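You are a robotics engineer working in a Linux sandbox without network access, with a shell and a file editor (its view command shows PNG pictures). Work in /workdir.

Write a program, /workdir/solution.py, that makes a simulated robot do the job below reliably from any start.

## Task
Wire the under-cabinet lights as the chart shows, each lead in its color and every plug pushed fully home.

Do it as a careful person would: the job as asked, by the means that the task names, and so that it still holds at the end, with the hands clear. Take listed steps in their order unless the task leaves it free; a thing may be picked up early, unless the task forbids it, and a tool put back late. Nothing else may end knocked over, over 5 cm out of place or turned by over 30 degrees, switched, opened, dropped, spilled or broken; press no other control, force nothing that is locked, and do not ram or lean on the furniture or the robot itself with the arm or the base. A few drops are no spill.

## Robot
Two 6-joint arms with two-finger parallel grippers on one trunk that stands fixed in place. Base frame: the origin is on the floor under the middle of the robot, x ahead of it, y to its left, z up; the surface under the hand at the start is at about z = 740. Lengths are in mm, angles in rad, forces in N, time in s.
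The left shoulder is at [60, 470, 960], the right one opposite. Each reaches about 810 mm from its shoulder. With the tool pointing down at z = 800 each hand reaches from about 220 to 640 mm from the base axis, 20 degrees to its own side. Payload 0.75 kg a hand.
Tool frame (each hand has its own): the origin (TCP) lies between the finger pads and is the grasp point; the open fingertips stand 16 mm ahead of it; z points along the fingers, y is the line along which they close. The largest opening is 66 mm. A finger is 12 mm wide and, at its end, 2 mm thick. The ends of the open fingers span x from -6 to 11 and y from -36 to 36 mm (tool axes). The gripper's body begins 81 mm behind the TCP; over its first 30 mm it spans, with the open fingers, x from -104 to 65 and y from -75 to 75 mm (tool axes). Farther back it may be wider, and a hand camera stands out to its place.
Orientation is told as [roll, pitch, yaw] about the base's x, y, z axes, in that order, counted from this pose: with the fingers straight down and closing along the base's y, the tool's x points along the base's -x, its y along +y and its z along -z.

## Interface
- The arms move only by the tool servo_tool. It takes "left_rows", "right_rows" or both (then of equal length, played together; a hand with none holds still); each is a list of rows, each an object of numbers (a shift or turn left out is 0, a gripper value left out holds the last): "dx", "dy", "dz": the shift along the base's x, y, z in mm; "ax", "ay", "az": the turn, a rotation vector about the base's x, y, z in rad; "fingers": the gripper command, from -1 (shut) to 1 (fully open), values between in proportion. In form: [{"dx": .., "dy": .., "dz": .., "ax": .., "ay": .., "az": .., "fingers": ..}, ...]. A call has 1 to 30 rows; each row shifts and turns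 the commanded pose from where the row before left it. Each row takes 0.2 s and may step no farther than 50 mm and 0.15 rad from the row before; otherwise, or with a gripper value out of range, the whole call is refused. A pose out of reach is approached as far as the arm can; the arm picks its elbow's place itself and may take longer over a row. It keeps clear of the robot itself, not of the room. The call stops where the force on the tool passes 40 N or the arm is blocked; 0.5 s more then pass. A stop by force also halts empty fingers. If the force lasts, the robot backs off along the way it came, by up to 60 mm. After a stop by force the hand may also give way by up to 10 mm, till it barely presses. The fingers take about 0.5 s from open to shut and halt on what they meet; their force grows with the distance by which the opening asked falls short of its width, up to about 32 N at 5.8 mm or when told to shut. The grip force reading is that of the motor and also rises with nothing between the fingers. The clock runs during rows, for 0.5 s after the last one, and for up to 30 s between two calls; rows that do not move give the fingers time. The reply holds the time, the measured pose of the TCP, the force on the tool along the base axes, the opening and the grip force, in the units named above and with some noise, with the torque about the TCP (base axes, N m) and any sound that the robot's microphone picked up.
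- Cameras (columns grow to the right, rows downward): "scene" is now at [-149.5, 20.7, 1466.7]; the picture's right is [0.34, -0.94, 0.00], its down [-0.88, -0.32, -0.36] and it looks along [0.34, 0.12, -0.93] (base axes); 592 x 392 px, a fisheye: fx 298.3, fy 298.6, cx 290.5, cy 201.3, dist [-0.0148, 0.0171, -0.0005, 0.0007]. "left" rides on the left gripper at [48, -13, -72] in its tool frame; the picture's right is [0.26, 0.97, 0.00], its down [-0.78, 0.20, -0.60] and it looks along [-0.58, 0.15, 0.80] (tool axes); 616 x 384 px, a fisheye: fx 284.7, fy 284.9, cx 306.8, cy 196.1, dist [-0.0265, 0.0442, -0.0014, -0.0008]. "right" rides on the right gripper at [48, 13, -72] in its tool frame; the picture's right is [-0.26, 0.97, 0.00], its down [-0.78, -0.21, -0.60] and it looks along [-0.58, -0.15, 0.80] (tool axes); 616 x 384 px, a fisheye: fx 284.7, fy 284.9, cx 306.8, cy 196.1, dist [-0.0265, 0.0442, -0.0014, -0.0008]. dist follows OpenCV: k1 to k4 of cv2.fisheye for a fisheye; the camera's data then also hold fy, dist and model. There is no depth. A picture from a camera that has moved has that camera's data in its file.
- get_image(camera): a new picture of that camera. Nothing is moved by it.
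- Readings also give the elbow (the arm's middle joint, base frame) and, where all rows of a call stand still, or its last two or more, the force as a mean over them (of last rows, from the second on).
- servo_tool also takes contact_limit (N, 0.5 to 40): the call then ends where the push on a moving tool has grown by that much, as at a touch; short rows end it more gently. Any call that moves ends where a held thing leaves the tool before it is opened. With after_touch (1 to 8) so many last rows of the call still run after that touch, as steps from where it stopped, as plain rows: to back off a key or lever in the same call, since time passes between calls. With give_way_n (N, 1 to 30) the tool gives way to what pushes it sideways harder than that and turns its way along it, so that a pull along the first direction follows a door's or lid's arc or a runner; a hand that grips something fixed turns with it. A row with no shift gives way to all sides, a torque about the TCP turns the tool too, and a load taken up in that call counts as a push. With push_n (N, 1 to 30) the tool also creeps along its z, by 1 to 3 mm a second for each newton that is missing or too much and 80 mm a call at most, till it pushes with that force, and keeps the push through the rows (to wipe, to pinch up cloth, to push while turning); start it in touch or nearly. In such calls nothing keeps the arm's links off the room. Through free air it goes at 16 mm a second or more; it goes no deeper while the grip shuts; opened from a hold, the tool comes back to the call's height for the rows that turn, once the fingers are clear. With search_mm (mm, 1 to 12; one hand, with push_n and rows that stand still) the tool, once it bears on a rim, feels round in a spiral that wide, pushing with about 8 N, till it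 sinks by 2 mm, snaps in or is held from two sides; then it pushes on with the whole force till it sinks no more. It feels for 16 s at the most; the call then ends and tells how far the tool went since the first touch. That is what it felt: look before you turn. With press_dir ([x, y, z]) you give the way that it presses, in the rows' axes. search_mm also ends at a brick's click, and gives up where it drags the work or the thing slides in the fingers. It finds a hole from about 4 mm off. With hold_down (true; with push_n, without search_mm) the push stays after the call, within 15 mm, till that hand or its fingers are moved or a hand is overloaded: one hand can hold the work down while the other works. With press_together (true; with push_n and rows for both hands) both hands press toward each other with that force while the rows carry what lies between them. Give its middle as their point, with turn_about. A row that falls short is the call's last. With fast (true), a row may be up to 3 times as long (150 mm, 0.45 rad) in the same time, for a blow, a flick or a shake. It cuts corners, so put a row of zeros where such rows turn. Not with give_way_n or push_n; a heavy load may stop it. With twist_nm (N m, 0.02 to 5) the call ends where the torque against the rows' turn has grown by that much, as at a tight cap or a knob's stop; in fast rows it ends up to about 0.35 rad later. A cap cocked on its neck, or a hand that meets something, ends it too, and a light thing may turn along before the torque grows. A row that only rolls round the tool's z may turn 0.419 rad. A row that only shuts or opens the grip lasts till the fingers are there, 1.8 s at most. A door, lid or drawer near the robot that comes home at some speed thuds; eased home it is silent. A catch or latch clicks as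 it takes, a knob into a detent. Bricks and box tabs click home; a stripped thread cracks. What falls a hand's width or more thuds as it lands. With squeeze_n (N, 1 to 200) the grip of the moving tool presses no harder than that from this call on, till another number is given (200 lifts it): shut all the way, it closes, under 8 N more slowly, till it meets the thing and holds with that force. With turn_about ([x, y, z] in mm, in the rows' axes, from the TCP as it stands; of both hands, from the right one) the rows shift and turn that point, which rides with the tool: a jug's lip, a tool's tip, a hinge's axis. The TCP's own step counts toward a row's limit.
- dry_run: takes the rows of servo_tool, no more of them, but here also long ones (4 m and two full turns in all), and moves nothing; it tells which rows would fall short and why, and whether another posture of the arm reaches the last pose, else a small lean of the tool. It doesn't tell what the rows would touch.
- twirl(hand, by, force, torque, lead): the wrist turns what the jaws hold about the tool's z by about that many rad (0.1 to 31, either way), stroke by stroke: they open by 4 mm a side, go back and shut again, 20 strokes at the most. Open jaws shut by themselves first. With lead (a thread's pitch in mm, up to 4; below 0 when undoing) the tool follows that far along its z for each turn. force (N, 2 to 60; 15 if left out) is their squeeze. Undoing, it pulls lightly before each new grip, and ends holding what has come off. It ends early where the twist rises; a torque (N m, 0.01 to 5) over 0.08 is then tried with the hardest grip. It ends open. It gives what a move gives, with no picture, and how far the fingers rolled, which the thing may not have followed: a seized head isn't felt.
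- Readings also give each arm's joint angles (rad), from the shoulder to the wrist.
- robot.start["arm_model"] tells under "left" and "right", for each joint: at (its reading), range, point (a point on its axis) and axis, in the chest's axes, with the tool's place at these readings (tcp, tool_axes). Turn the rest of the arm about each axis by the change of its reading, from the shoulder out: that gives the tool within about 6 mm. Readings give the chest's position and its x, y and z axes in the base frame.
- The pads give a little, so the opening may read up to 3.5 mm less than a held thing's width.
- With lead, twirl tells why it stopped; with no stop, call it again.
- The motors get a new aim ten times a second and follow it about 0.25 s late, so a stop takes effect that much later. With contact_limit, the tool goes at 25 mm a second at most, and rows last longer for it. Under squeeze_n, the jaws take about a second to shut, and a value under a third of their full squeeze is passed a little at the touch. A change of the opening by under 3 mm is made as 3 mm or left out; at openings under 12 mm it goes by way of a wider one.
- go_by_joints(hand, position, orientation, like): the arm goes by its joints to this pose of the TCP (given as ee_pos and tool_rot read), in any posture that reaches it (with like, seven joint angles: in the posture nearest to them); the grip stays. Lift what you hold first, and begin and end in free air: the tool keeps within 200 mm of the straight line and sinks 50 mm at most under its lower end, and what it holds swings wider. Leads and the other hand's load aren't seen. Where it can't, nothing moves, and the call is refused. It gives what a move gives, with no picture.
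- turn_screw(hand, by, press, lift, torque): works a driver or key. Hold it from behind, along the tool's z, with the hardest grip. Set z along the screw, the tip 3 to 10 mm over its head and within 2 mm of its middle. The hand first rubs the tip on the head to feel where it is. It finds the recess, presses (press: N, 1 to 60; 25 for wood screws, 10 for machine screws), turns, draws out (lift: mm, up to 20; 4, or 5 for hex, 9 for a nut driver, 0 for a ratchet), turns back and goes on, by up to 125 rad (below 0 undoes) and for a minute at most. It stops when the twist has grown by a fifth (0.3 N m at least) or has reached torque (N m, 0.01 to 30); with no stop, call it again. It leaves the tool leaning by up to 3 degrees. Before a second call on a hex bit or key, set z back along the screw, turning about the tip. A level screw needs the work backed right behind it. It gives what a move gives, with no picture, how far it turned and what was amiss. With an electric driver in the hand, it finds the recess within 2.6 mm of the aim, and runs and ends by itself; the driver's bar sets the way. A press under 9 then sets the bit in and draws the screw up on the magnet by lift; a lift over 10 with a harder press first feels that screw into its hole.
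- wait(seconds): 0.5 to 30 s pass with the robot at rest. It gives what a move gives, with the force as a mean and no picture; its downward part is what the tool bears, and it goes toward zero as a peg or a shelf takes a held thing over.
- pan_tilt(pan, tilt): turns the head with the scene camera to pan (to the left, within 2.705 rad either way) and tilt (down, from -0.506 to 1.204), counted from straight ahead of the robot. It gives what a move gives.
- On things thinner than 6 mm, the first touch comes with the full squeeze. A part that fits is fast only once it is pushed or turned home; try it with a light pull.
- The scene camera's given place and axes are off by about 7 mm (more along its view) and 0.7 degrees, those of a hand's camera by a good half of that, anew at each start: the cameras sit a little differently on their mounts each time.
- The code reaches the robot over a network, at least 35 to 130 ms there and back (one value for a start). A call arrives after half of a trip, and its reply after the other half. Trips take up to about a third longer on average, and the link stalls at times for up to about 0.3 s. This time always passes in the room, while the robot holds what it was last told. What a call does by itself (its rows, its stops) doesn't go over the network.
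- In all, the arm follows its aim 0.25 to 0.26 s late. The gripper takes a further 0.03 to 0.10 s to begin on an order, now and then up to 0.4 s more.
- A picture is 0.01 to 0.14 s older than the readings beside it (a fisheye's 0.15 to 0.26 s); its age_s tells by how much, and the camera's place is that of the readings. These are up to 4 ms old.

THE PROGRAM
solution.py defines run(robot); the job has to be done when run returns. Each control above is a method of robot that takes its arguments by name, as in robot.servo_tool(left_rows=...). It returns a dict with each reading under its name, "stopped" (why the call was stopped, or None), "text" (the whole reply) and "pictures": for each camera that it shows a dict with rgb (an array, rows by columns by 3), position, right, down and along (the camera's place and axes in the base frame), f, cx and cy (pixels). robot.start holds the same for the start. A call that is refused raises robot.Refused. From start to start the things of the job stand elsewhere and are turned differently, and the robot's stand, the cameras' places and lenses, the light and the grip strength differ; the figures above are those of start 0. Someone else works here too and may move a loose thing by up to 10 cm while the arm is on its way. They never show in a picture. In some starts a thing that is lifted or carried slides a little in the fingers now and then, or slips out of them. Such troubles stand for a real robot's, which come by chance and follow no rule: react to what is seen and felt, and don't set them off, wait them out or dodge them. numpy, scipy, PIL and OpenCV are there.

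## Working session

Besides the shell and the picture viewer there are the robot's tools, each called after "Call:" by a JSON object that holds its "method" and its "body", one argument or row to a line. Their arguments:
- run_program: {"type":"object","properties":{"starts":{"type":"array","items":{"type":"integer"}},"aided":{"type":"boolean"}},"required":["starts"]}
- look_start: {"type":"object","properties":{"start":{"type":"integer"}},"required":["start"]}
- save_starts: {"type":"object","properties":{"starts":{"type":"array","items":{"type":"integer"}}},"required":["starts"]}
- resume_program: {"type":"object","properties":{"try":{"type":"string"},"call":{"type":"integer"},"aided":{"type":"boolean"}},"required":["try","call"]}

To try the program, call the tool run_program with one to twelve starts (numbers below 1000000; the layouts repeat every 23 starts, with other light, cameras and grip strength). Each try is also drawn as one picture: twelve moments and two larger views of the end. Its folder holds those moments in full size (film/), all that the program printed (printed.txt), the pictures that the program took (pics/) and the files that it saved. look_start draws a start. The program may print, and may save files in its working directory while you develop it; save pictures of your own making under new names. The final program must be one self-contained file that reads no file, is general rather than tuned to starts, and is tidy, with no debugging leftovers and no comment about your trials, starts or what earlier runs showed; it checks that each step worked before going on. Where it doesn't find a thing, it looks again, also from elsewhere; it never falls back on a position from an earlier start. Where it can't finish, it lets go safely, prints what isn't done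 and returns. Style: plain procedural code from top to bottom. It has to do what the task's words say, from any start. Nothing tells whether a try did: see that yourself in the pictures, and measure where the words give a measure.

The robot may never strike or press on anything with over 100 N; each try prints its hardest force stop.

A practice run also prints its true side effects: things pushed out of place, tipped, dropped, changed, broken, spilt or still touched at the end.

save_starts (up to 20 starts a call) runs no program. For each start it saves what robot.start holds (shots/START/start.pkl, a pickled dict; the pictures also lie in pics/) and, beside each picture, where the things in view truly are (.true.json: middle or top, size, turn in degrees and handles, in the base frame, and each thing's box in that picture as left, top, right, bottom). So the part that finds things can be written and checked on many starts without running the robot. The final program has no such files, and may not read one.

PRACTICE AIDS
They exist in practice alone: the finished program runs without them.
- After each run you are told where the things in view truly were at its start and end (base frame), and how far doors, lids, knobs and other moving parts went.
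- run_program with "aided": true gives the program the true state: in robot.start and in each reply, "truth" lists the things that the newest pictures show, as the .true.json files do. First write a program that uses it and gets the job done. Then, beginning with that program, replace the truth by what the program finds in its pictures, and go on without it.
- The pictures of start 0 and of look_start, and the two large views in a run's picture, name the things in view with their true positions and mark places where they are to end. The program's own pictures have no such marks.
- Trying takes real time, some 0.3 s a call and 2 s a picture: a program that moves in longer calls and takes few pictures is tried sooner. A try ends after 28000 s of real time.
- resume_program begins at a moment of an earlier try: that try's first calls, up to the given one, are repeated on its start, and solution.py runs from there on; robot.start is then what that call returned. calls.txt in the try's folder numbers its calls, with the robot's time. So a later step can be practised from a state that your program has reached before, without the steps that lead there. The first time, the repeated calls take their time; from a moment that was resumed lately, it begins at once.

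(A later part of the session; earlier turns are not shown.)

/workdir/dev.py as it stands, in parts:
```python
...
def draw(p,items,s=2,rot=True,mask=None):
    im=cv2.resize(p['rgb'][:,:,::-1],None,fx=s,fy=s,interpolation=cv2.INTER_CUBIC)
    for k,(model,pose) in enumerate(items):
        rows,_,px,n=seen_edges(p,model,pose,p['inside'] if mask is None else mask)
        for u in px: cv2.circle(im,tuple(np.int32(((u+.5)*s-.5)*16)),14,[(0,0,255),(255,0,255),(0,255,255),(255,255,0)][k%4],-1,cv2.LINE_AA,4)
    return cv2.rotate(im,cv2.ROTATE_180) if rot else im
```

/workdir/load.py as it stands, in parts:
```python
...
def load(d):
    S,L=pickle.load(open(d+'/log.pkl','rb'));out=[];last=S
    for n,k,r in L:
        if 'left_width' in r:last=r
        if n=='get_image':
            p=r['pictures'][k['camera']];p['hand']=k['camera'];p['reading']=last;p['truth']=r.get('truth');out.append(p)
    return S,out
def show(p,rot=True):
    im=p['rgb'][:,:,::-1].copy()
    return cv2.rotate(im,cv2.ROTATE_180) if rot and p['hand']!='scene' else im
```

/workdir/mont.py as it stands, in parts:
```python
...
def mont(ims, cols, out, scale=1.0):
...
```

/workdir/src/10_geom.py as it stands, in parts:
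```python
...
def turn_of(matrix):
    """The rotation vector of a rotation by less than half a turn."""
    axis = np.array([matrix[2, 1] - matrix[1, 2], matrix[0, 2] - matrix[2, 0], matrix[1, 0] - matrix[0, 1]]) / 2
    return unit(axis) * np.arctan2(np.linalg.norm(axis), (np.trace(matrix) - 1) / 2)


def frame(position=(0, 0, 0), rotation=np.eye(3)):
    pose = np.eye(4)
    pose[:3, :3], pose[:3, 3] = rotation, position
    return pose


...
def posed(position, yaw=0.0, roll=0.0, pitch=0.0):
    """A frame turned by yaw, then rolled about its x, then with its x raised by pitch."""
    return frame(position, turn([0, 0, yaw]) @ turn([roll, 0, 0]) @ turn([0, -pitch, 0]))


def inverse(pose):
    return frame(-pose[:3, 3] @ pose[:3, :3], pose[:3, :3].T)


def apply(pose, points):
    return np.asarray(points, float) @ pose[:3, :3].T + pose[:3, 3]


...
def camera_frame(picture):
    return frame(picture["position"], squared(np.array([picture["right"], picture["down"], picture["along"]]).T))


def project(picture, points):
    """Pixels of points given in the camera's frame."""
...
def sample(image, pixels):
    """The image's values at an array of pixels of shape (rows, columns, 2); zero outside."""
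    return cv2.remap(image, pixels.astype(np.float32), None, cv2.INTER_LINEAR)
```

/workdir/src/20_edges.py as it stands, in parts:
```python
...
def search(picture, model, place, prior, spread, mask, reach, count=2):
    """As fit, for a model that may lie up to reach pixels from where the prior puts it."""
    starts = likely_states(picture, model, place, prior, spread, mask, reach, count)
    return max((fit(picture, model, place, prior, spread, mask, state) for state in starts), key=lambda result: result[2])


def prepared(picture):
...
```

```bash
cd /workdir; cat src/20_edges.py; cat kin.py exp_head.py ctl.py dev.py load.py t1.py mont.py
```

```text
# ---------------------------------------------------------------- edge models and their fit to a picture
# An edge model has one row a point: place (3), tangent (3), outward direction (3), radius, the least cosine between
# the outward direction and the silhouette's, the colour step on going outward (3), and a weight.

def edge(start, end, outward, step, spacing, radius=0.0, cosine=-1.0, weight=1.0):
    start, end = np.array(start, float), np.array(end, float)
    count = max(1, round(np.linalg.norm(end - start) / spacing))
    points = start + (end - start) * ((np.arange(count) + 0.5) / count)[:, None]
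    rest = np.r_[unit(end - start), unit(outward), radius, cosine, unit(step), weight]
    return np.c_[points, np.tile(rest, (count, 1))]


def box_edges(low, high, radius, spacing, style):
    """The twelve edges of a rounded box; style(outward) gives an edge's colour step and weight."""
    low, high, edges = np.array(low) + radius, np.array(high) - radius, []
    for outward in itertools.product((-1, 0, 1), repeat=3):
        if np.abs(outward).sum() == 2:
            step, weight = style(outward)
            if weight:
                sign = np.array(outward)
                edges.append(edge(np.where(sign > 0, high, low), np.where(sign < 0, low, high), sign, step, spacing,
                                  radius, 0.72, weight))
    return edges


def printed_edges(outline, y, step, weight):
    points = [np.array([0, y - right, up]) for right, up in outline]
    return [edge(a, b, np.cross(b - a, [1, 0, 0]), step, 2.2, weight=weight)
            for a, b in zip(points, points[1:] + points[:1])]


def rail_model(labels):
    wood, bench, edges = np.array([125, 92, 58]), np.array([85, 98, 70]), []
    for right, left, colour, sockets in DEVICES.values():
        def style(outward):
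            if outward[2] == 1:
                return bench - colour, 0.1 * (not labels)
            return wood - colour, 0.25 * (outward[0] == -1 or outward[2] == -1)
        edges += box_edges([0, right, DEVICE_BOTTOM], [DEVICE_DEPTH, left, DEVICE_TOP], 2.0, 4.0, style)
        for label, y in sockets.items():
            if labels:
                ink = np.ones(3) * (1 if colour[0] > 80 else -1)
                for outline in LABELS[label]:
                    edges += printed_edges(outline, y, ink, 1.0)
                hole = [(3.2 * np.sin(a), 3.2 * np.cos(a)) for a in np.arange(14) * np.pi / 7]
                edges += printed_edges(hole, y, np.ones(3), 2.0)
    edges.append(edge([-1, -316, -32], [-1, 442, -32], [0, 0, -1], [-1, 0, 0.1], 7.0, weight=0.15))
    return np.vstack(edges)


def seen_edges(picture, model, pose, mask):
    """The model's edge points in view: rows, places in the camera's frame, pixels and outward normals in the picture."""
    rotation = pose[:3, :3].T
    points, tangent, outward = apply(pose, model[:, :3]), model[:, 3:6] @ rotation, model[:, 6:9] @ rotation
    side = unit(np.cross(tangent, points))
    cosine = (side * outward).sum(1)
    side *= np.sign(cosine)[:, None]
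    points = points + side * model[:, 9:10]
    pixels = project(picture, points)
    along = unit(project(picture, points + 0.1 * tangent) - pixels)
    normal = np.c_[along[:, 1], -along[:, 0]]
    normal *= np.sign(((project(picture, points + 0.1 * side) - pixels) * normal).sum(1))[:, None]
    keep = (np.abs(cosine) > model[:, 10]) & (points[:, 2] > 0) & (sample(mask, pixels[None])[0] > 0.99)
    return model[keep], points[keep], pixels[keep], normal[keep]


def edge_offsets(picture, rows, pixels, normal, reach):
    """How far along its normal each edge lies from where it is expected, and how clear it is (0 to 1)."""
    steps = np.arange(-reach - 1.0, reach + 1.01, 0.5)
    line = pixels[:, None] + steps[None, :, None] * normal[:, None]
    sideways = np.c_[normal[:, 1], -normal[:, 0]][:, None]
    profiles = np.array([sample(picture["smooth"], line + k * sideways) for k in (-1, 0, 1)])
    slopes = profiles[:, :, 2:] - profiles[:, :, :-2]
    slope = np.einsum("nsc,nc->ns", slopes.mean(0), rows[:, 11:14])
    skew = np.abs(np.einsum("nsc,nc->ns", (profiles[2] - profiles[0])[:, 1:-1], rows[:, 11:14])) / 2
    steps = steps[2:-2]
    middle, before, after = slope[:, 1:-1], slope[:, :-2], slope[:, 2:]
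    peak = (middle >= before) & (middle > after) & (middle > 1.5 * skew[:, 1:-1])
    merit = peak * np.sqrt(middle.clip(0)) * np.exp(-0.7 * (steps / reach) ** 2)
    index = np.arange(len(rows)), merit.argmax(1)
    fine = (before - after)[index] / np.minimum(2 * (before + after - 2 * middle)[index], -1e-6)
    clear = peak[index] * np.clip(middle[index] / picture["faint"] - 0.5, 0, 1)
    return steps[index[1]] + 0.5 * fine.clip(-0.5, 0.5), clear


def pose_slopes(place, state):
    """The pose that place gives for the state, and its change with each entry of the state."""
    pose = place(state)
    return pose, np.array([difference(place(state + step), pose) for step in np.eye(len(state)) * 1e-5]).T / 1e-5


def fit(picture, model, place, prior, spread, mask, state=None, reaches=(5, 4, 3, 2, 2, 1.5)):
    """Adjusts a state until the model, at place(state) in the camera's frame, lies on the picture's edges.

    Returns the state, its covariance, the weight of the edges found and their share of those in view."""
    state = np.array(prior if state is None else state, float)
    knowledge, covariance, found, share = np.linalg.inv(spread), spread, 0.0, 0.0
    for reach in reaches:
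        pose, slopes = pose_slopes(place, state)
        rows, points, pixels, normal = seen_edges(picture, model, pose, mask)
        if len(rows) < 6:
            return state, spread, 0.0, 0.0
        miss, clear = edge_offsets(picture, rows, pixels, normal, reach)
        push = np.stack([((project(picture, points + step) - pixels) * normal).sum(1) for step in np.eye(3) * 0.01], 1) * 100
        jacobian = np.c_[push, np.cross(points - pose[:3, 3], push)] @ slopes
        change = np.zeros(len(state))
        for tolerance in (reach, reach / 2, reach / 3, reach / 3):
            rest = miss - jacobian @ change
            weight = clear * rows[:, 14] / (1 + (rest / tolerance) ** 2) ** 2
            weight = weight / (0.3 + 0.008 * weight.sum())
            covariance = np.linalg.inv(knowledge + jacobian.T @ (weight[:, None] * jacobian))
            change = covariance @ (jacobian.T @ (weight * miss) + knowledge @ (prior - state))
        state = state + change
        found = (clear * rows[:, 14] * (np.abs(miss - jacobian @ change) < 1.0)).sum()
        share = found / rows[:, 14].sum()
    return state, covariance, found, share


def likely_states(picture, model, place, prior, spread, mask, reach, count):
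    """Slides the model over the picture, a little turned and scaled as the spread allows; the best few states."""
    pose, slopes = pose_slopes(place, prior)
    rows, points, pixels, normal = seen_edges(picture, model, pose, mask)
    if len(rows) < 6:
        return [prior]
    pick = slice(None, None, 1 + len(rows) // 220)
    rows, points, pixels, normal = rows[pick], points[pick], pixels[pick], normal[pick]
    push = np.stack([project(picture, points + step) - pixels for step in np.eye(3) * 0.01], 2) * 100
    flow = np.concatenate([push, np.cross((points - pose[:3, 3])[:, None], push)], 2) @ slopes
    root = np.linalg.cholesky(spread)
    mean_flow = flow.mean(0) @ root
    slide = root @ np.linalg.pinv(mean_flow)
    still = root @ (np.eye(len(prior)) - np.linalg.pinv(mean_flow) @ mean_flow)
    _, sizes, modes = np.linalg.svd(flow.reshape(-1, len(prior)) @ still / np.sqrt(len(rows)), full_matrices=False)
    levels = [np.linspace(-1.8, 1.8, 2 * n + 1) if n else [0] for n in np.minimum(sizes[:2] / 1.5, (4, 2)[:len(sizes)]).astype(int)]
    margin, options = reach + 2, []
    blurred = cv2.GaussianBlur(picture["smooth"], (0, 0), 1.0)
    gradient = np.dstack([cv2.Sobel(blurred, -1, 1, 0), cv2.Sobel(blurred, -1, 0, 1)]) * mask[..., None] / (8 * picture["faint"])
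    gradient = np.pad(gradient, ((margin, margin), (margin, margin), (0, 0)))
    filters = (normal[:, :, None] * rows[:, None, 11:14]).reshape(-1, 6).astype(np.float32)
    grid = np.stack(np.meshgrid(*[np.arange(-reach, reach + 1)] * 2), -1)
    penalty = np.einsum("yxi,ij,yxj->yx", grid, np.linalg.inv(mean_flow @ mean_flow.T + np.eye(2)), grid)
    for level in itertools.product(*levels):
        state = prior + still @ (np.array(level) @ modes[:2])
        corners = np.round(pixels + flow @ (state - prior)).astype(int).clip(0, np.array(mask.shape[::-1]) - 1) + 2
        score = np.zeros(penalty.shape, np.float32)
        for (u, v), weights, weight in zip(corners, filters, np.sqrt(rows[:, 14])):
            score += np.float32(weight) * (gradient[v:v + 2 * reach + 1, u:u + 2 * reach + 1] @ weights).clip(-0.5, 1)
        score -= (0.3 * (penalty + np.sum(np.square(level)))).astype(np.float32)
        peaks = np.argwhere(score == cv2.dilate(score, np.ones((9, 9))))
        options += [(score[v, u], grid[v, u], state + slide @ grid[v, u]) for v, u in peaks]
    best = []
    for _, shift, state in sorted(options, key=lambda option: -option[0]):
        if len(best) < count and all(np.abs(shift - other).max() > 4 for other, _ in best):
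            best.append((shift, state))
    return [state for _, state in best]


def search(picture, model, place, prior, spread, mask, reach, count=2):
    """As fit, for a model that may lie up to reach pixels from where the prior puts it."""
    starts = likely_states(picture, model, place, prior, spread, mask, reach, count)
    return max((fit(picture, model, place, prior, spread, mask, state) for state in starts), key=lambda result: result[2])


def prepared(picture):
    picture = dict(picture, smooth=cv2.GaussianBlur(picture["rgb"].astype(np.float32), (0, 0), 0.6))
    picture["faint"] = max(3.0, 0.04 * float(np.percentile(picture["smooth"], 75)))
    rows, columns = np.indices(picture["rgb"].shape[:2])
    inside = np.hypot(columns - picture["cx"], rows - picture["cy"]) < 300
    inside[:4] = inside[-4:] = inside[:, :4] = inside[:, -4:] = False
    picture["inside"] = inside.astype(np.float32)
    return picture


RAIL_OUTLINE = rail_model(labels=False)
RAIL = rail_model(labels=True)
import numpy as np
from scipy.spatial.transform import Rotation as Rot
R0=np.diag([-1.,1,-1])
def rmat(rpy): return Rot.from_euler('xyz',rpy).as_matrix()@R0
def rpy_of(R): return Rot.from_matrix(R@R0).as_euler('xyz')
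def expm(w): return Rot.from_rotvec(w).as_matrix()
def logm(R): return Rot.from_matrix(R).as_rotvec()
IDX=[0,1,3,4,5,6]
def model(start,h):
    m=start['arm_model'][h]; c=np.array(start['chest position'])
    ax=np.array(m['axis'])[IDX]; ax/=np.linalg.norm(ax,axis=1)[:,None]
    return dict(at=np.array(m['at'])[IDX],pt=np.array(m['point'])[IDX]+c,ax=ax,rng=np.array(m['range'])[IDX],
        p=np.array(m['tcp'])+c,R=Rot.from_matrix(np.array(m['tool_axes']).T).as_matrix())
def fk(m,q):
    R=np.eye(3);t=np.zeros(3);A=[];P=[]
    for i in range(6):
        a=R@m['ax'][i];p=R@m['pt'][i]+t;A.append(a);P.append(p)
        Ri=expm(a*(q[i]-m['at'][i])); R=Ri@R; t=Ri@(t-p)+p
    p=R@m['p']+t; A=np.array(A);P=np.array(P)
    J=np.vstack([np.cross(A,p-P).T,A.T])
    return p,R@m['R'],J
def ik(m,p,R,q):
    q=np.array(q,float)
    for _ in range(40):
        pp,RR,J=fk(m,q); e=np.r_[p-pp,200*logm(R@RR.T)]
        if np.abs(e).max()<1e-3: break
        Jw=J*np.array([1,1,1,200,200,200])[:,None]
        d=np.linalg.solve(Jw.T@Jw+1*np.eye(6),Jw.T@e)
        q+=d*min(1,0.4/np.abs(d).max())
    return q,np.linalg.norm(e)
import pickle, time, os
class Rig:
    def __init__(s,robot):
        s.robot=robot; s.log=[]; s.r=robot.start
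        s.cmd={h:[np.array(s.r[h+'_ee_pos']),rmat(s.r[h+'_tool_rot'])] for h in ('left','right')}
        s.truth=s.r.get('truth')
    def call(s,name,**k):
        r=getattr(s.robot,name)(**k)
        if 'left_ee_pos' in r: s.r=r
        if r.get('truth'): s.truth=r['truth']
        s.log.append((name,k,r)); return r
    def pose(s,h): return np.array(s.r[h+'_ee_pos']),rmat(s.r[h+'_tool_rot'])
    def rows(s,d,w=(0,0,0),f=None,step=30,n=None):
        d=np.array(d,float);w=np.array(w,float)
        n=n or int(max(np.linalg.norm(d)/step,np.linalg.norm(w)/0.1))+1
        rows=[dict(dx=d[0]/n,dy=d[1]/n,dz=d[2]/n,ax=w[0]/n,ay=w[1]/n,az=w[2]/n) for _ in range(n)]
        if f is not None:
            for q in rows:q['fingers']=f
        return rows
    def play(s,h,rows,tag='',**k):
        r=s.call('servo_tool',**{h+'_rows':rows},**k)
        for w in rows:
            s.cmd[h][0]=s.cmd[h][0]+[w.get('dx',0),w.get('dy',0),w.get('dz',0)]
            s.cmd[h][1]=expm([w.get('ax',0),w.get('ay',0),w.get('az',0)])@s.cmd[h][1]
        p,R=s.pose(h)
        print(tag,h[0],p,'lag',(s.cmd[h][0]-p).round(1),np.degrees(logm(s.cmd[h][1]@R.T)).round(1),'F',r[h+'_contact_force'],'w',r[h+'_width'],r['stopped'] or '')
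        return r
    def cmd_to(s,h,p,R,f=None,step=30,tag='',**k):
        return s.play(h,s.rows(np.array(p)-s.cmd[h][0],logm(R@s.cmd[h][1].T),f,step),tag,**k)
    def meas_to(s,h,p,R,f=None,step=30,tag='',**k):
        p0,Ra=s.pose(h)
        return s.play(h,s.rows(np.array(p)-p0,logm(R@Ra.T),f,step),tag,**k)
    def pic(s,c): return s.call('get_image',camera=c)['pictures'][c]
    def save(s): pickle.dump((s.robot.start,s.log),open('log.pkl','wb'))
def tool(yaw,roll,pitch):
    y,r,p=np.radians([yaw,roll,pitch])
    return expm([0,0,y])@expm([r,0,0])@expm([0,-p,0])@R0
FRIC=np.array([.0025,.017,.005,.002,.004,.004])
class Ctl(Rig):
    def __init__(s,robot):
        super().__init__(robot)
        s.m={h:model(robot.start,h) for h in s.cmd}
        s.cen={h:np.zeros(6) for h in s.cmd}
        for h in s.cmd: s.cmd[h][1]=R0.copy()
        s.quiet=True
    def q(s,h): return ik(s.m[h],*s.pose(h),np.array(s.r[h+'_joint angles'])[IDX])[0]
    def send(s,h,poses,f=None,**k):
        rows=[];p0,Ra=s.cmd[h]
        for p,R in poses:
            rows+=s.rows(p-p0,logm(R@Ra.T),f,step=45); p0,Ra=p,R
        for i in range(0,len(rows),30):
            r=s.call('servo_tool',**{h+'_rows':rows[i:i+30]},**k)
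        s.cmd[h]=[p0,Ra]
        if r['stopped']: print('STOP',r['stopped'],r['text'][:300])
        return r
    def line(s,h,p,R,f=None,step=25,dead=.0007,gain=.6,**k):
        m=s.m[h];p0,Ra=s.pose(h);p=np.array(p,float);w=logm(R@Ra.T)
        n=int(max(np.linalg.norm(p-p0)/step,np.linalg.norm(w)/.09))+1
        q=s.q(h);poses=[]
        for i in range(1,n+1):
            qn,e=ik(m,p0+(p-p0)*i/n,expm(w*i/n)@Ra,q)
            if e>1: print('unreachable',e)
            sg=np.sign(qn-q)*(np.abs(qn-q)>dead); q=qn
            poses.append(fk(m,q+s.cen[h]+FRIC*sg)[:2])
        r=s.send(h,poses,f,**k)
        if not r["stopped"]: s.cen[h]=np.clip(s.cen[h]+gain*(q-s.q(h))*np.abs(sg),-.03,.03)
        else: s.cmd[h]=list(s.pose(h))
        pm,Rm=s.pose(h)
        return p-pm,np.degrees(logm(R@Rm.T))
    def go(s,h,p,R,f=None,tol=1,n=4,tag='',**k):
        es=[]
        for i in range(n):
            e,a=s.line(h,p,R,f,**k); es.append(np.linalg.norm(e).round(1))
            if es[-1]<tol: break
        print(tag,h[0],np.round(p),'errs',*es,e.round(1),a.round(1),'cen',(s.cen[h]*1000).round(0),'F',s.r[h+'_contact_force'],s.r[h+'_width'])
import glob,pickle,time
exec(''.join(open(f).read() for f in sorted(glob.glob('/workdir/src/*.py'))))
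from load import load,show
from mont import mont
np.set_printoptions(precision=2,suppress=True,linewidth=170)
def draw(p,items,s=2,rot=True,mask=None):
    im=cv2.resize(p['rgb'][:,:,::-1],None,fx=s,fy=s,interpolation=cv2.INTER_CUBIC)
    for k,(model,pose) in enumerate(items):
        rows,_,px,n=seen_edges(p,model,pose,p['inside'] if mask is None else mask)
        for u in px: cv2.circle(im,tuple(np.int32(((u+.5)*s-.5)*16)),14,[(0,0,255),(255,0,255),(0,255,255),(255,255,0)][k%4],-1,cv2.LINE_AA,4)
    return cv2.rotate(im,cv2.ROTATE_180) if rot else im
import pickle,glob,cv2,numpy as np
def load(d):
    S,L=pickle.load(open(d+'/log.pkl','rb'));out=[];last=S
    for n,k,r in L:
        if 'left_width' in r:last=r
        if n=='get_image':
            p=r['pictures'][k['camera']];p['hand']=k['camera'];p['reading']=last;p['truth']=r.get('truth');out.append(p)
    return S,out
def show(p,rot=True):
    im=p['rgb'][:,:,::-1].copy()
    return cv2.rotate(im,cv2.ROTATE_180) if rot and p['hand']!='scene' else im
from dev import *
P,_=pickle.load(open('ba.pkl','rb'));O,B=pickle.load(open('frame.pkl','rb'))
W=frame(O,B);ims=[]
for i,p in enumerate(P):
    p=prepared(p);C=camera_frame(p)
    place=lambda x:inverse(C@offset(x))@W
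    t=time.time()
    x,cov,f,s=search(p,RAIL,place,np.zeros(6),np.diag([8,8,8,.04,.04,.04])**2,p['inside']*(p['mask']>0).astype(np.float32),45,3)
    d=difference(C@offset(x),frame(*p['T']))
    print(i,round(f),round(s,2),d[:3],np.degrees(d[3:]),np.sqrt(np.diag(cov))*[1,1,1,57,57,57],round(time.time()-t,2))
    if i in(5,25): ims.append(draw(p,[(RAIL,place(x))],3)[:700,400:1500])
mont(ims,2,'v/a.png',.8)
import sys, numpy as np, cv2
def mont(ims, cols, out, scale=1.0):
    h=max(i.shape[0] for i in ims); w=max(i.shape[1] for i in ims)
    rows=(len(ims)+cols-1)//cols
    M=np.zeros((rows*h,cols*w,3),np.uint8)
    for k,i in enumerate(ims):
        if i.ndim==2: i=cv2.cvtColor(i,cv2.COLOR_GRAY2BGR)
        M[k//cols*h:k//cols*h+i.shape[0],k%cols*w:k%cols*w+i.shape[1]]=i
    if scale!=1: M=cv2.resize(M,None,fx=scale,fy=scale,interpolation=cv2.INTER_CUBIC if scale>1 else cv2.INTER_AREA)
    cv2.imwrite(out,M)
if __name__=='__main__':
    mont([cv2.imread(f) for f in sys.argv[4:]],int(sys.argv[2]),sys.argv[1],float(sys.argv[3]))
```

```bash
cd /workdir; cat exp4.py; cat > t2.py <<'E'
from dev import *
S,P=load('runs/008_start1')
mont([show(p) for p in P],3,'v/a.png',1.0)
print(S.keys()); print(P[0].keys()); print(P[1]['truth'][:3])
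print(S['arm_model']['right'])
E
python3 t2.py
```

```text
def run(robot):
    g=Ctl(robot)
    def still(h,f=None): g.call('servo_tool',**{h+'_rows':[{} if f is None else {'fingers':f}]*(1 if f is None else 3)})
    g.go('right',[260,-380,940],tool(0,0,0),n=1)
    g.go('left',[260,400,940],tool(0,0,0),n=1)
    g.call('pan_tilt',pan=0,tilt=0.85); g.pic('scene')
    for h,sg in(('left',1),('right',-1)):
        for y in (380,220,60):
            g.go(h,[260,y*sg+20,930],tool(0,0,0),n=1); still(h); g.pic(h)
        if h=='right':
            g.go(h,[400,0,920],tool(0,15,35),n=1); still(h); g.pic(h)
        g.go(h,[300,200*sg,830],tool(0,0,0),n=1)
        for f in (1,-.55):
            still(h,f); g.pic(h)
        g.go(h,[260,380*sg,940],tool(0,0,0),n=1,f=1)
    g.save()
    print('\n'*3000)
dict_keys(['stopped', 'text', 'clock', 'left_ee_pos', 'left_tool_rot', 'left_contact_force', 'left_torque', 'left_width', 'left_finger_force', 'left_joint angles', 'left_elbow', 'right_ee_pos', 'right_tool_rot', 'right_contact_force', 'right_torque', 'right_width', 'right_finger_force', 'right_joint angles', 'right_elbow', 'chest position', 'chest axes', 'head pan, tilt', 'truth', 'pictures', 'arm_model'])
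dict_keys(['position', 'right', 'down', 'along', 'f', 'cx', 'cy', 'fy', 'dist', 'model', 'age_s', 'rgb', 'hand', 'reading', 'truth'])
[{'name': 'black lead', 'centre': [324.0, 355.0, 743.0], 'corners': [[403.0, 319.0, 747.0], [398.0, 409.0, 747.0], [276.0, 379.0, 742.0], [283.0, 313.0, 742.0]], 'top_z': 747.0}, {'name': 'black plug', 'centre': [424.0, 413.0, 747.0], 'size': [14.0, 14.0, 38.0], 'yaw': -82.0, 'tilt': 90, 'foot_top_z': [740.0, 754.0]}, {'name': 'black plug', 'centre': [429.0, 323.0, 747.0], 'size': [14.0, 14.0, 38.0], 'yaw': -82.0, 'tilt': 90, 'foot_top_z': [740.0, 754.0]}]
{'at': [1.07792, 0.43912, 0.0, 1.00199, 0.00052, 1.71479, 1.0746], 'range': [[-3.05433, 3.05433], [-1.81514, 1.22173], [0.0, 0.0], [0.03491, 3.10669], [-3.05433, 3.05433], [-1.8326, 2.19911], [-3.05433, 3.05433]], 'point': [[60.0, -470.0, -48.0], [60.0, -470.0, 0.0], [60.0, -470.0, 0.0], [145.9, -310.1, 246.2], [239.7, -135.4, 272.1], [286.6, -48.1, 285.0], [285.9, -49.4, 180.3]], 'axis': [[0.0, 0.0, 1.0], [-0.8809, 0.4732, 0.0], [0.0, 0.0, 0.0], [-0.8809, 0.4732, 0.0], [0.4692, 0.8735, 0.1294], [-0.881, 0.4732, 0.0006], [-0.0072, -0.0123, -0.9999]], 'slides': [False, False, False, False, False, False, False], 'tcp': [285.3, -50.5, 85.3], 'tool_axes': [[-1.0, -0.0025, 0.0065], [-0.0026, 0.9999, -0.0123], [-0.0064, -0.0123, -0.9999]]}
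```

View /workdir/v/a.png

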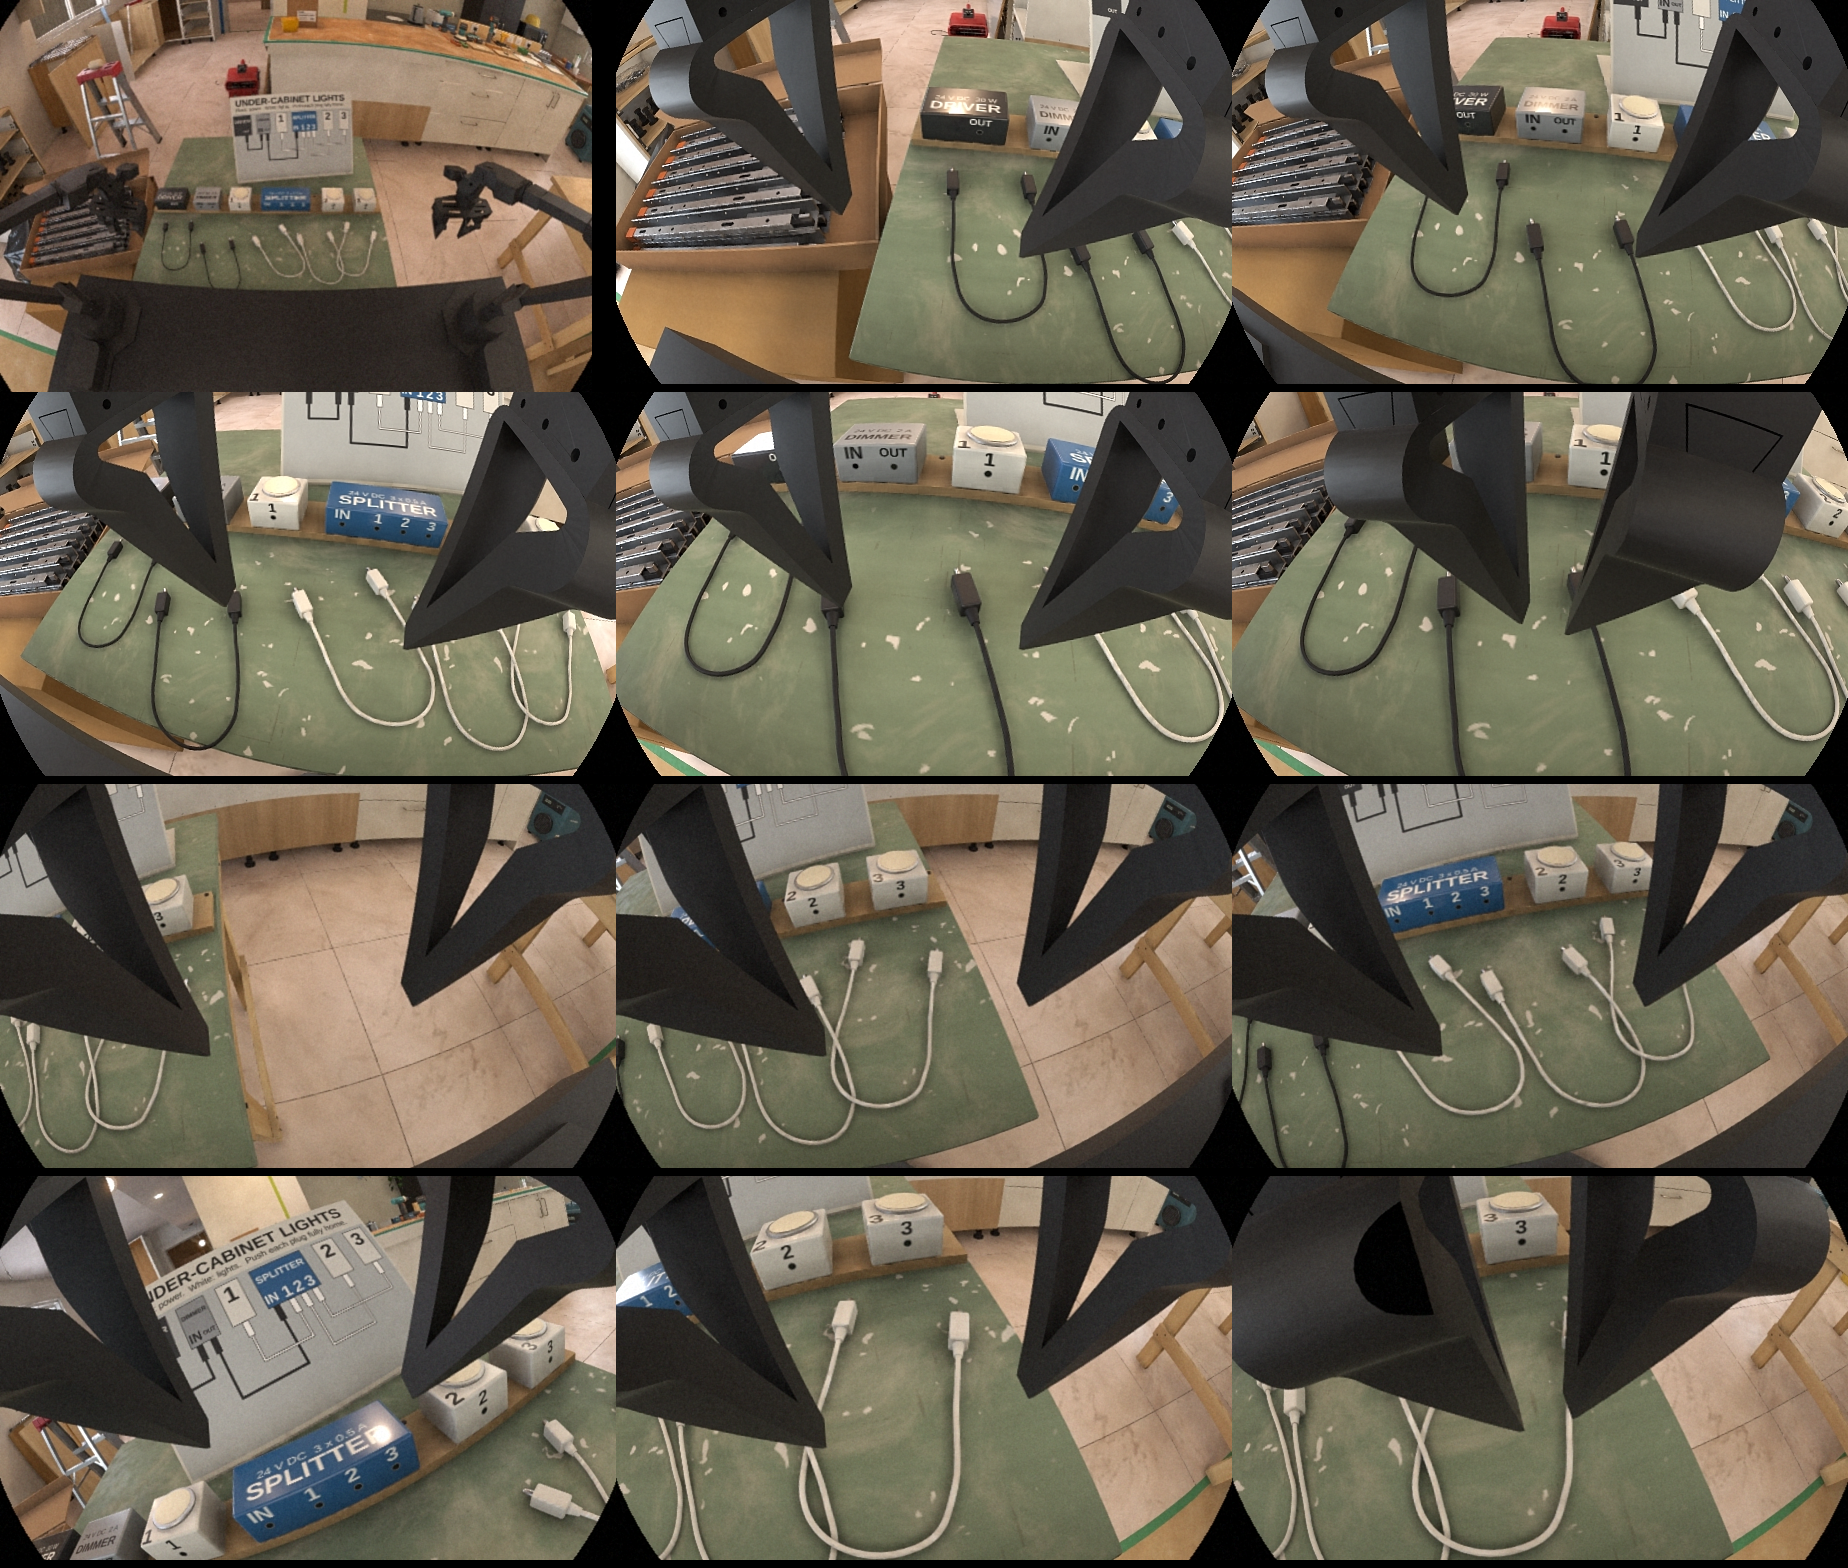

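```bash
cd /workdir; cat > src/30_rail.py <<'E'


# ---------------------------------------------------------------- the rail with the devices

def plan_view(picture, camera, image, corner, shape, scale, height):
    """The image as seen from above on a level plane: row and column count steps of scale mm in x and y from the corner."""
    rows, columns = np.indices(shape)
    points = np.stack([corner[0] + rows * scale, corner[1] + columns * scale, np.full(shape, height)], -1)
    return sample(image, project(picture, apply(inverse(camera), points)))


def rail_in_scene(picture):
    """The rail's frame as the head's camera sees it, found by the blue splitter; None if it is not in view."""
    camera, corner, scale = camera_frame(picture), np.array([300.0, -500.0]), 3.0
    view = plan_view(picture, camera, picture["smooth"], corner, (180, 334), scale, SOCKET_Z + DEVICE_TOP)
    blue = ((view[..., 2] - view[..., 0]) / (view.sum(2) + 30) > 0.05).astype(np.uint8)
    _, _, blobs, middles = cv2.connectedComponentsWithStats(cv2.morphologyEx(blue, cv2.MORPH_CLOSE, np.ones((7, 7))))
    best = (15.0, None)
    for blob, middle in zip(blobs[1:], middles[1:]):
        for yaw in (-0.12, 0.0, 0.12) * int(blob[4] * scale ** 2 > 3500):
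            def place(state):
                return inverse(camera) @ posed([*state[:2], SOCKET_Z], state[2]) @ frame([-18, 12, 0])
            prior = np.r_[corner + middle[::-1] * scale, yaw]
            state, _, found, _ = search(picture, RAIL_OUTLINE, place, prior, np.diag([15, 15, 0.05]) ** 2, picture["inside"], 12)
            best = max(best, (found, camera @ place(state)), key=lambda option: option[0])
    return best[1], best[0]
E
cat > t2.py <<'E'
from dev import *
ims=[]
for k in (0,1,2,3,4,5,7,8,11,15,19,22):
    S,P=load(f'runs/008_start{k}')
    p=prepared(P[0]);t=time.time();W,f=rail_in_scene(p)
    print(k,f,None if W is None else (W[:3,3],np.degrees(turn_of(W[:3,:3])[2])),time.time()-t)
    ims.append(draw(p,[] if W is None else [(RAIL_OUTLINE,inverse(camera_frame(p))@W)],2,False)[250:620,240:900])
mont(ims,3,'v/a.png',1.0)
E
python3 t2.py
```

```text
0 74.88658572507042 (array([493.43, -13.57, 772.  ]), np.float64(-0.3595523975710487)) 0.10303735733032227
1 74.44475891022071 (array([488.67,  27.23, 772.  ]), np.float64(-0.5341127544206093)) 0.09931826591491699
2 88.59478365028029 (array([496.21, -56.32, 772.  ]), np.float64(0.22898807477509645)) 0.0941159725189209
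3 87.95047645188151 (array([520.94,  73.09, 772.  ]), np.float64(0.42250253684656613)) 0.09248542785644531
4 74.88468467491184 (array([549.36, -19.57, 772.  ]), np.float64(0.4088510573958223)) 0.09322738647460938
5 74.68087532396976 (array([485.67,  83.79, 772.  ]), np.float64(-0.25345885705346033)) 0.09401488304138184
7 88.19639573241703 (array([474.75, -59.25, 772.  ]), np.float64(0.7596302829588154)) 0.0952146053314209
8 84.31087004844089 (array([519.62, -25.54, 772.  ]), np.float64(-0.0998057332963297)) 0.10250091552734375
11 81.18193401873357 (array([517.92,  92.84, 772.  ]), np.float64(-0.36845442888269403)) 0.09416723251342773
15 87.30656974920944 (array([540.77,  82.12, 772.  ]), np.float64(-0.13221646257021874)) 0.09707856178283691
19 87.3133393162115 (array([542.49, -59.79, 772.  ]), np.float64(-0.12538080904283386)) 0.0955202579498291
22 86.97469733752723 (array([546.33, -22.37, 772.  ]), np.float64(-0.10263015173791071)) 0.09718728065490723
```

View /workdir/v/a.png

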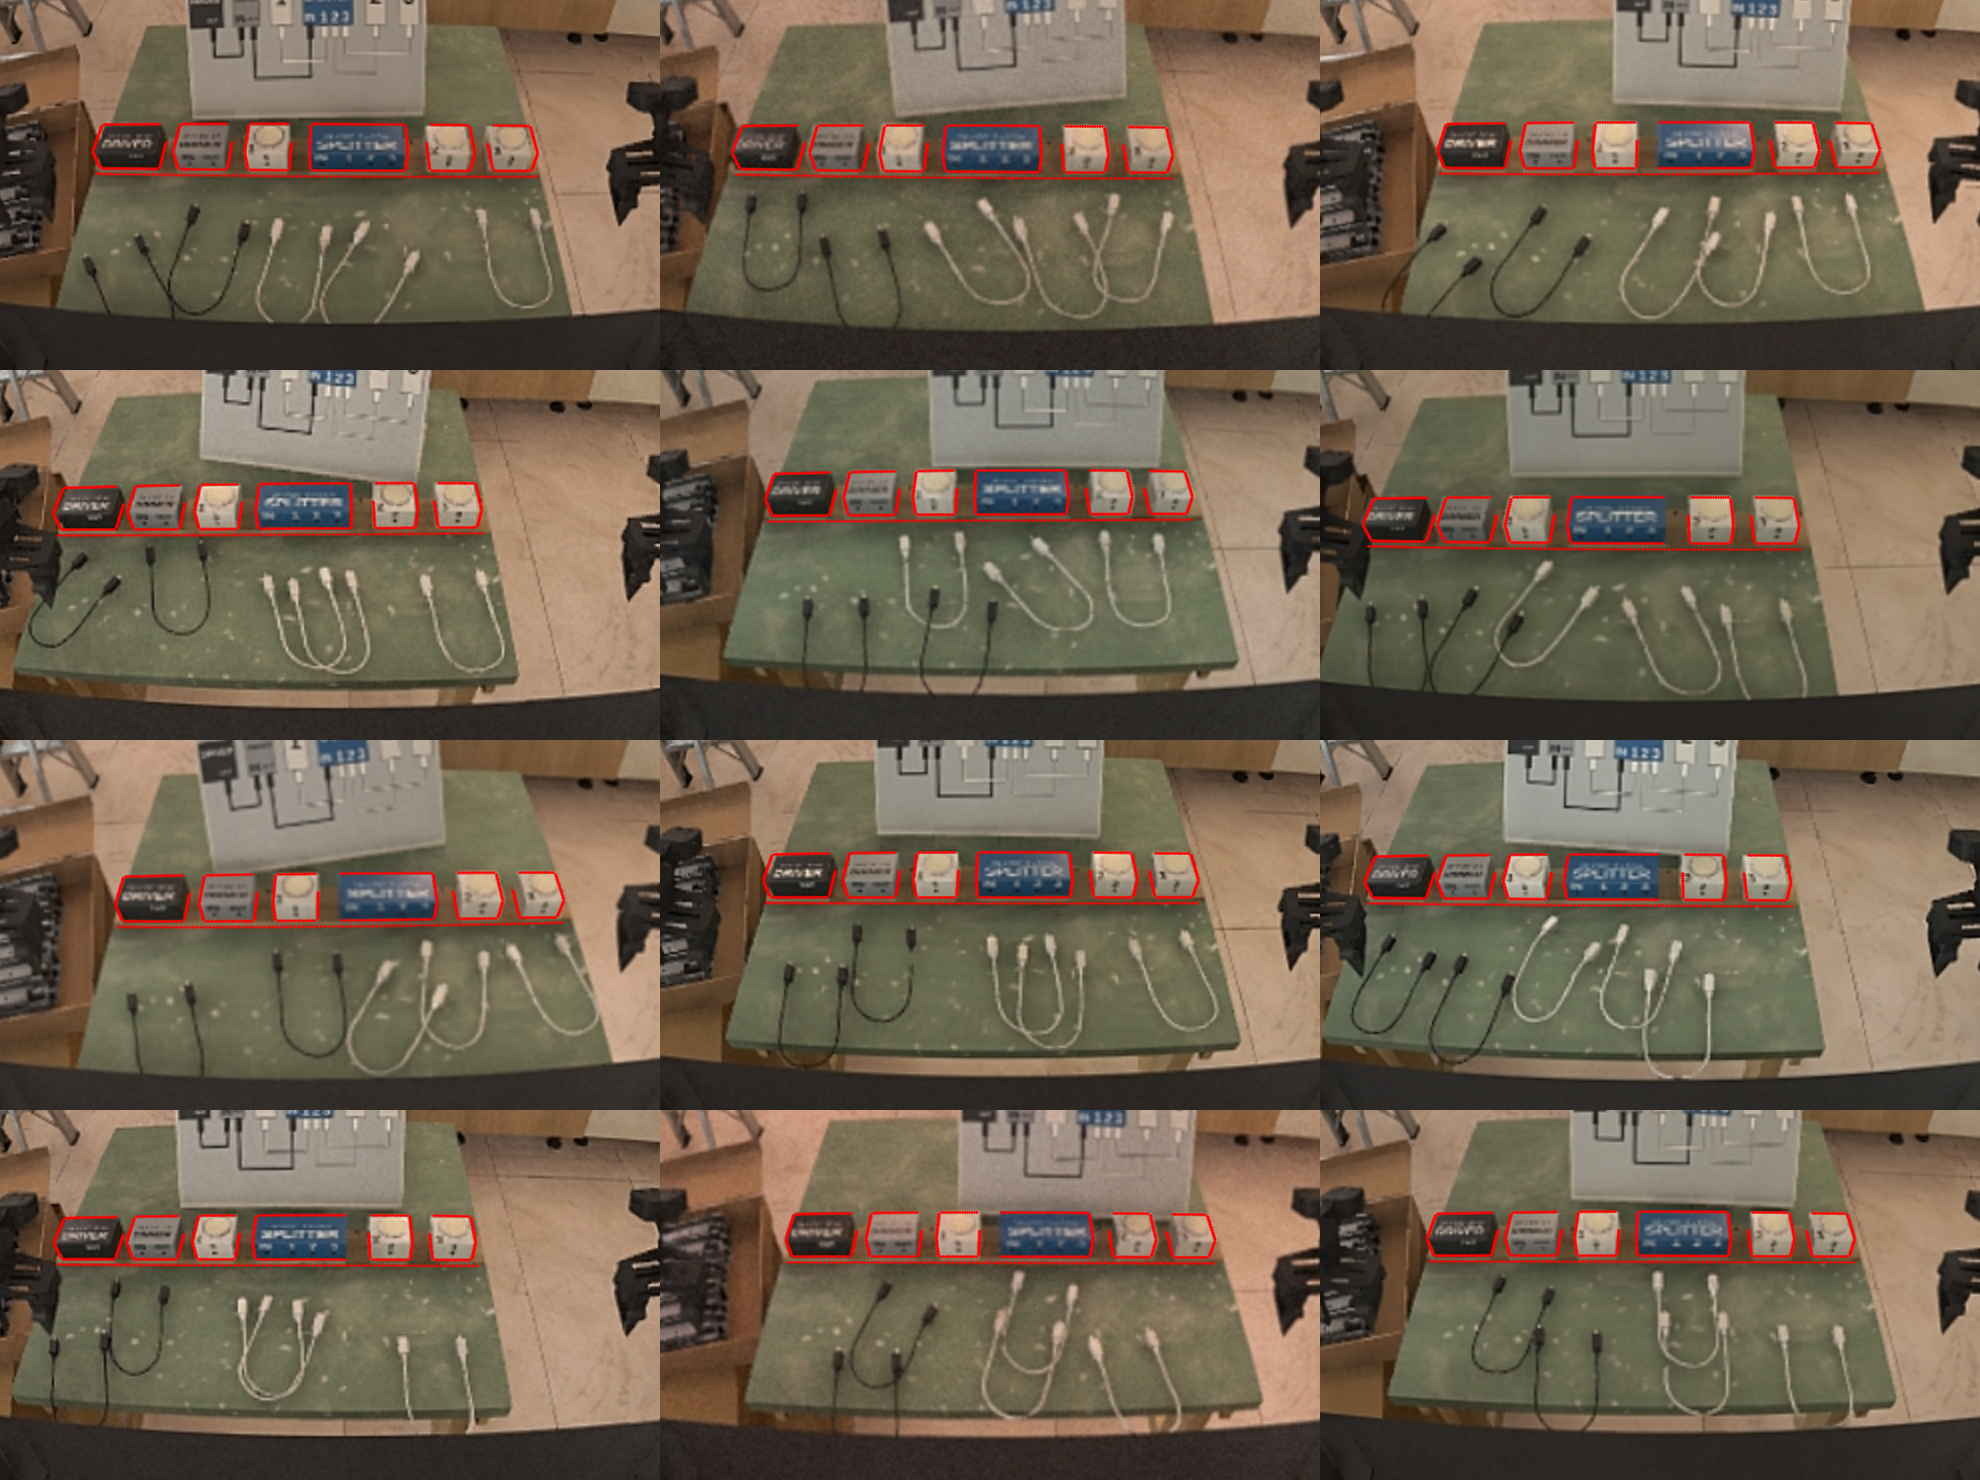

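```bash
cd /workdir; cat > t2.py <<'E'
from dev import *
ims=[]
for k in (0,1,2,3,4,5,7,8,11,15,19,22):
    S,P=load(f'runs/008_start{k}')
    p=prepared(P[0]);t=time.time();W,f=rail_in_scene(p);C=camera_frame(p);o=[]
    for n,(r,l,_,_) in DEVICES.items():
        m=RAIL_OUTLINE[(RAIL_OUTLINE[:,1]>r-1)&(RAIL_OUTLINE[:,1]<l+1)&(RAIL_OUTLINE[:,2]>-25)]
        x,c,f,s=search(p,m,lambda x:inverse(C)@W@frame([x[0],x[1],0]),np.zeros(2),np.diag([2,10])**2,p['inside'],10)
        o.append(x[1])
    print(k,np.round(o,1))
    if k in(1,11,19):
        ims+=[show(P[i]) for i in (4,5,10,11)]
mont(ims,2,'v/a.png',1.3)
E
python3 t2.py
```

```text
0 [-2.  -0.9  0.5  2.6  7.4  9. ]
1 [ 7.4  7.9  5.   1.1 -0.5 -0.4]
2 [-0.1  1.7 -0.  32.1 -1.5  0.3]
3 [-3.8 -2.8 -0.9 -0.   2.9  3.9]
4 [ 1.2  4.8  1.2 -1.6 -3.9 -4.1]
5 [ 7.   6.4  3.8  1.1 -0.4 -0.1]
7 [-0.3  2.   1.  32.9 -2.6 -1.5]
8 [-4.7 -2.3 -0.6  0.2  2.1  3.2]
11 [-0.9 -0.  -0.2 -0.5  3.7  6.9]
15 [-1.9 -0.1 -0.1 -1.   0.7  2.6]
19 [ 2.1  3.3 -0.3 31.  -3.7 -3.2]
22 [-1.3 -0.1  0.5 -0.6  0.2  2.2]
```

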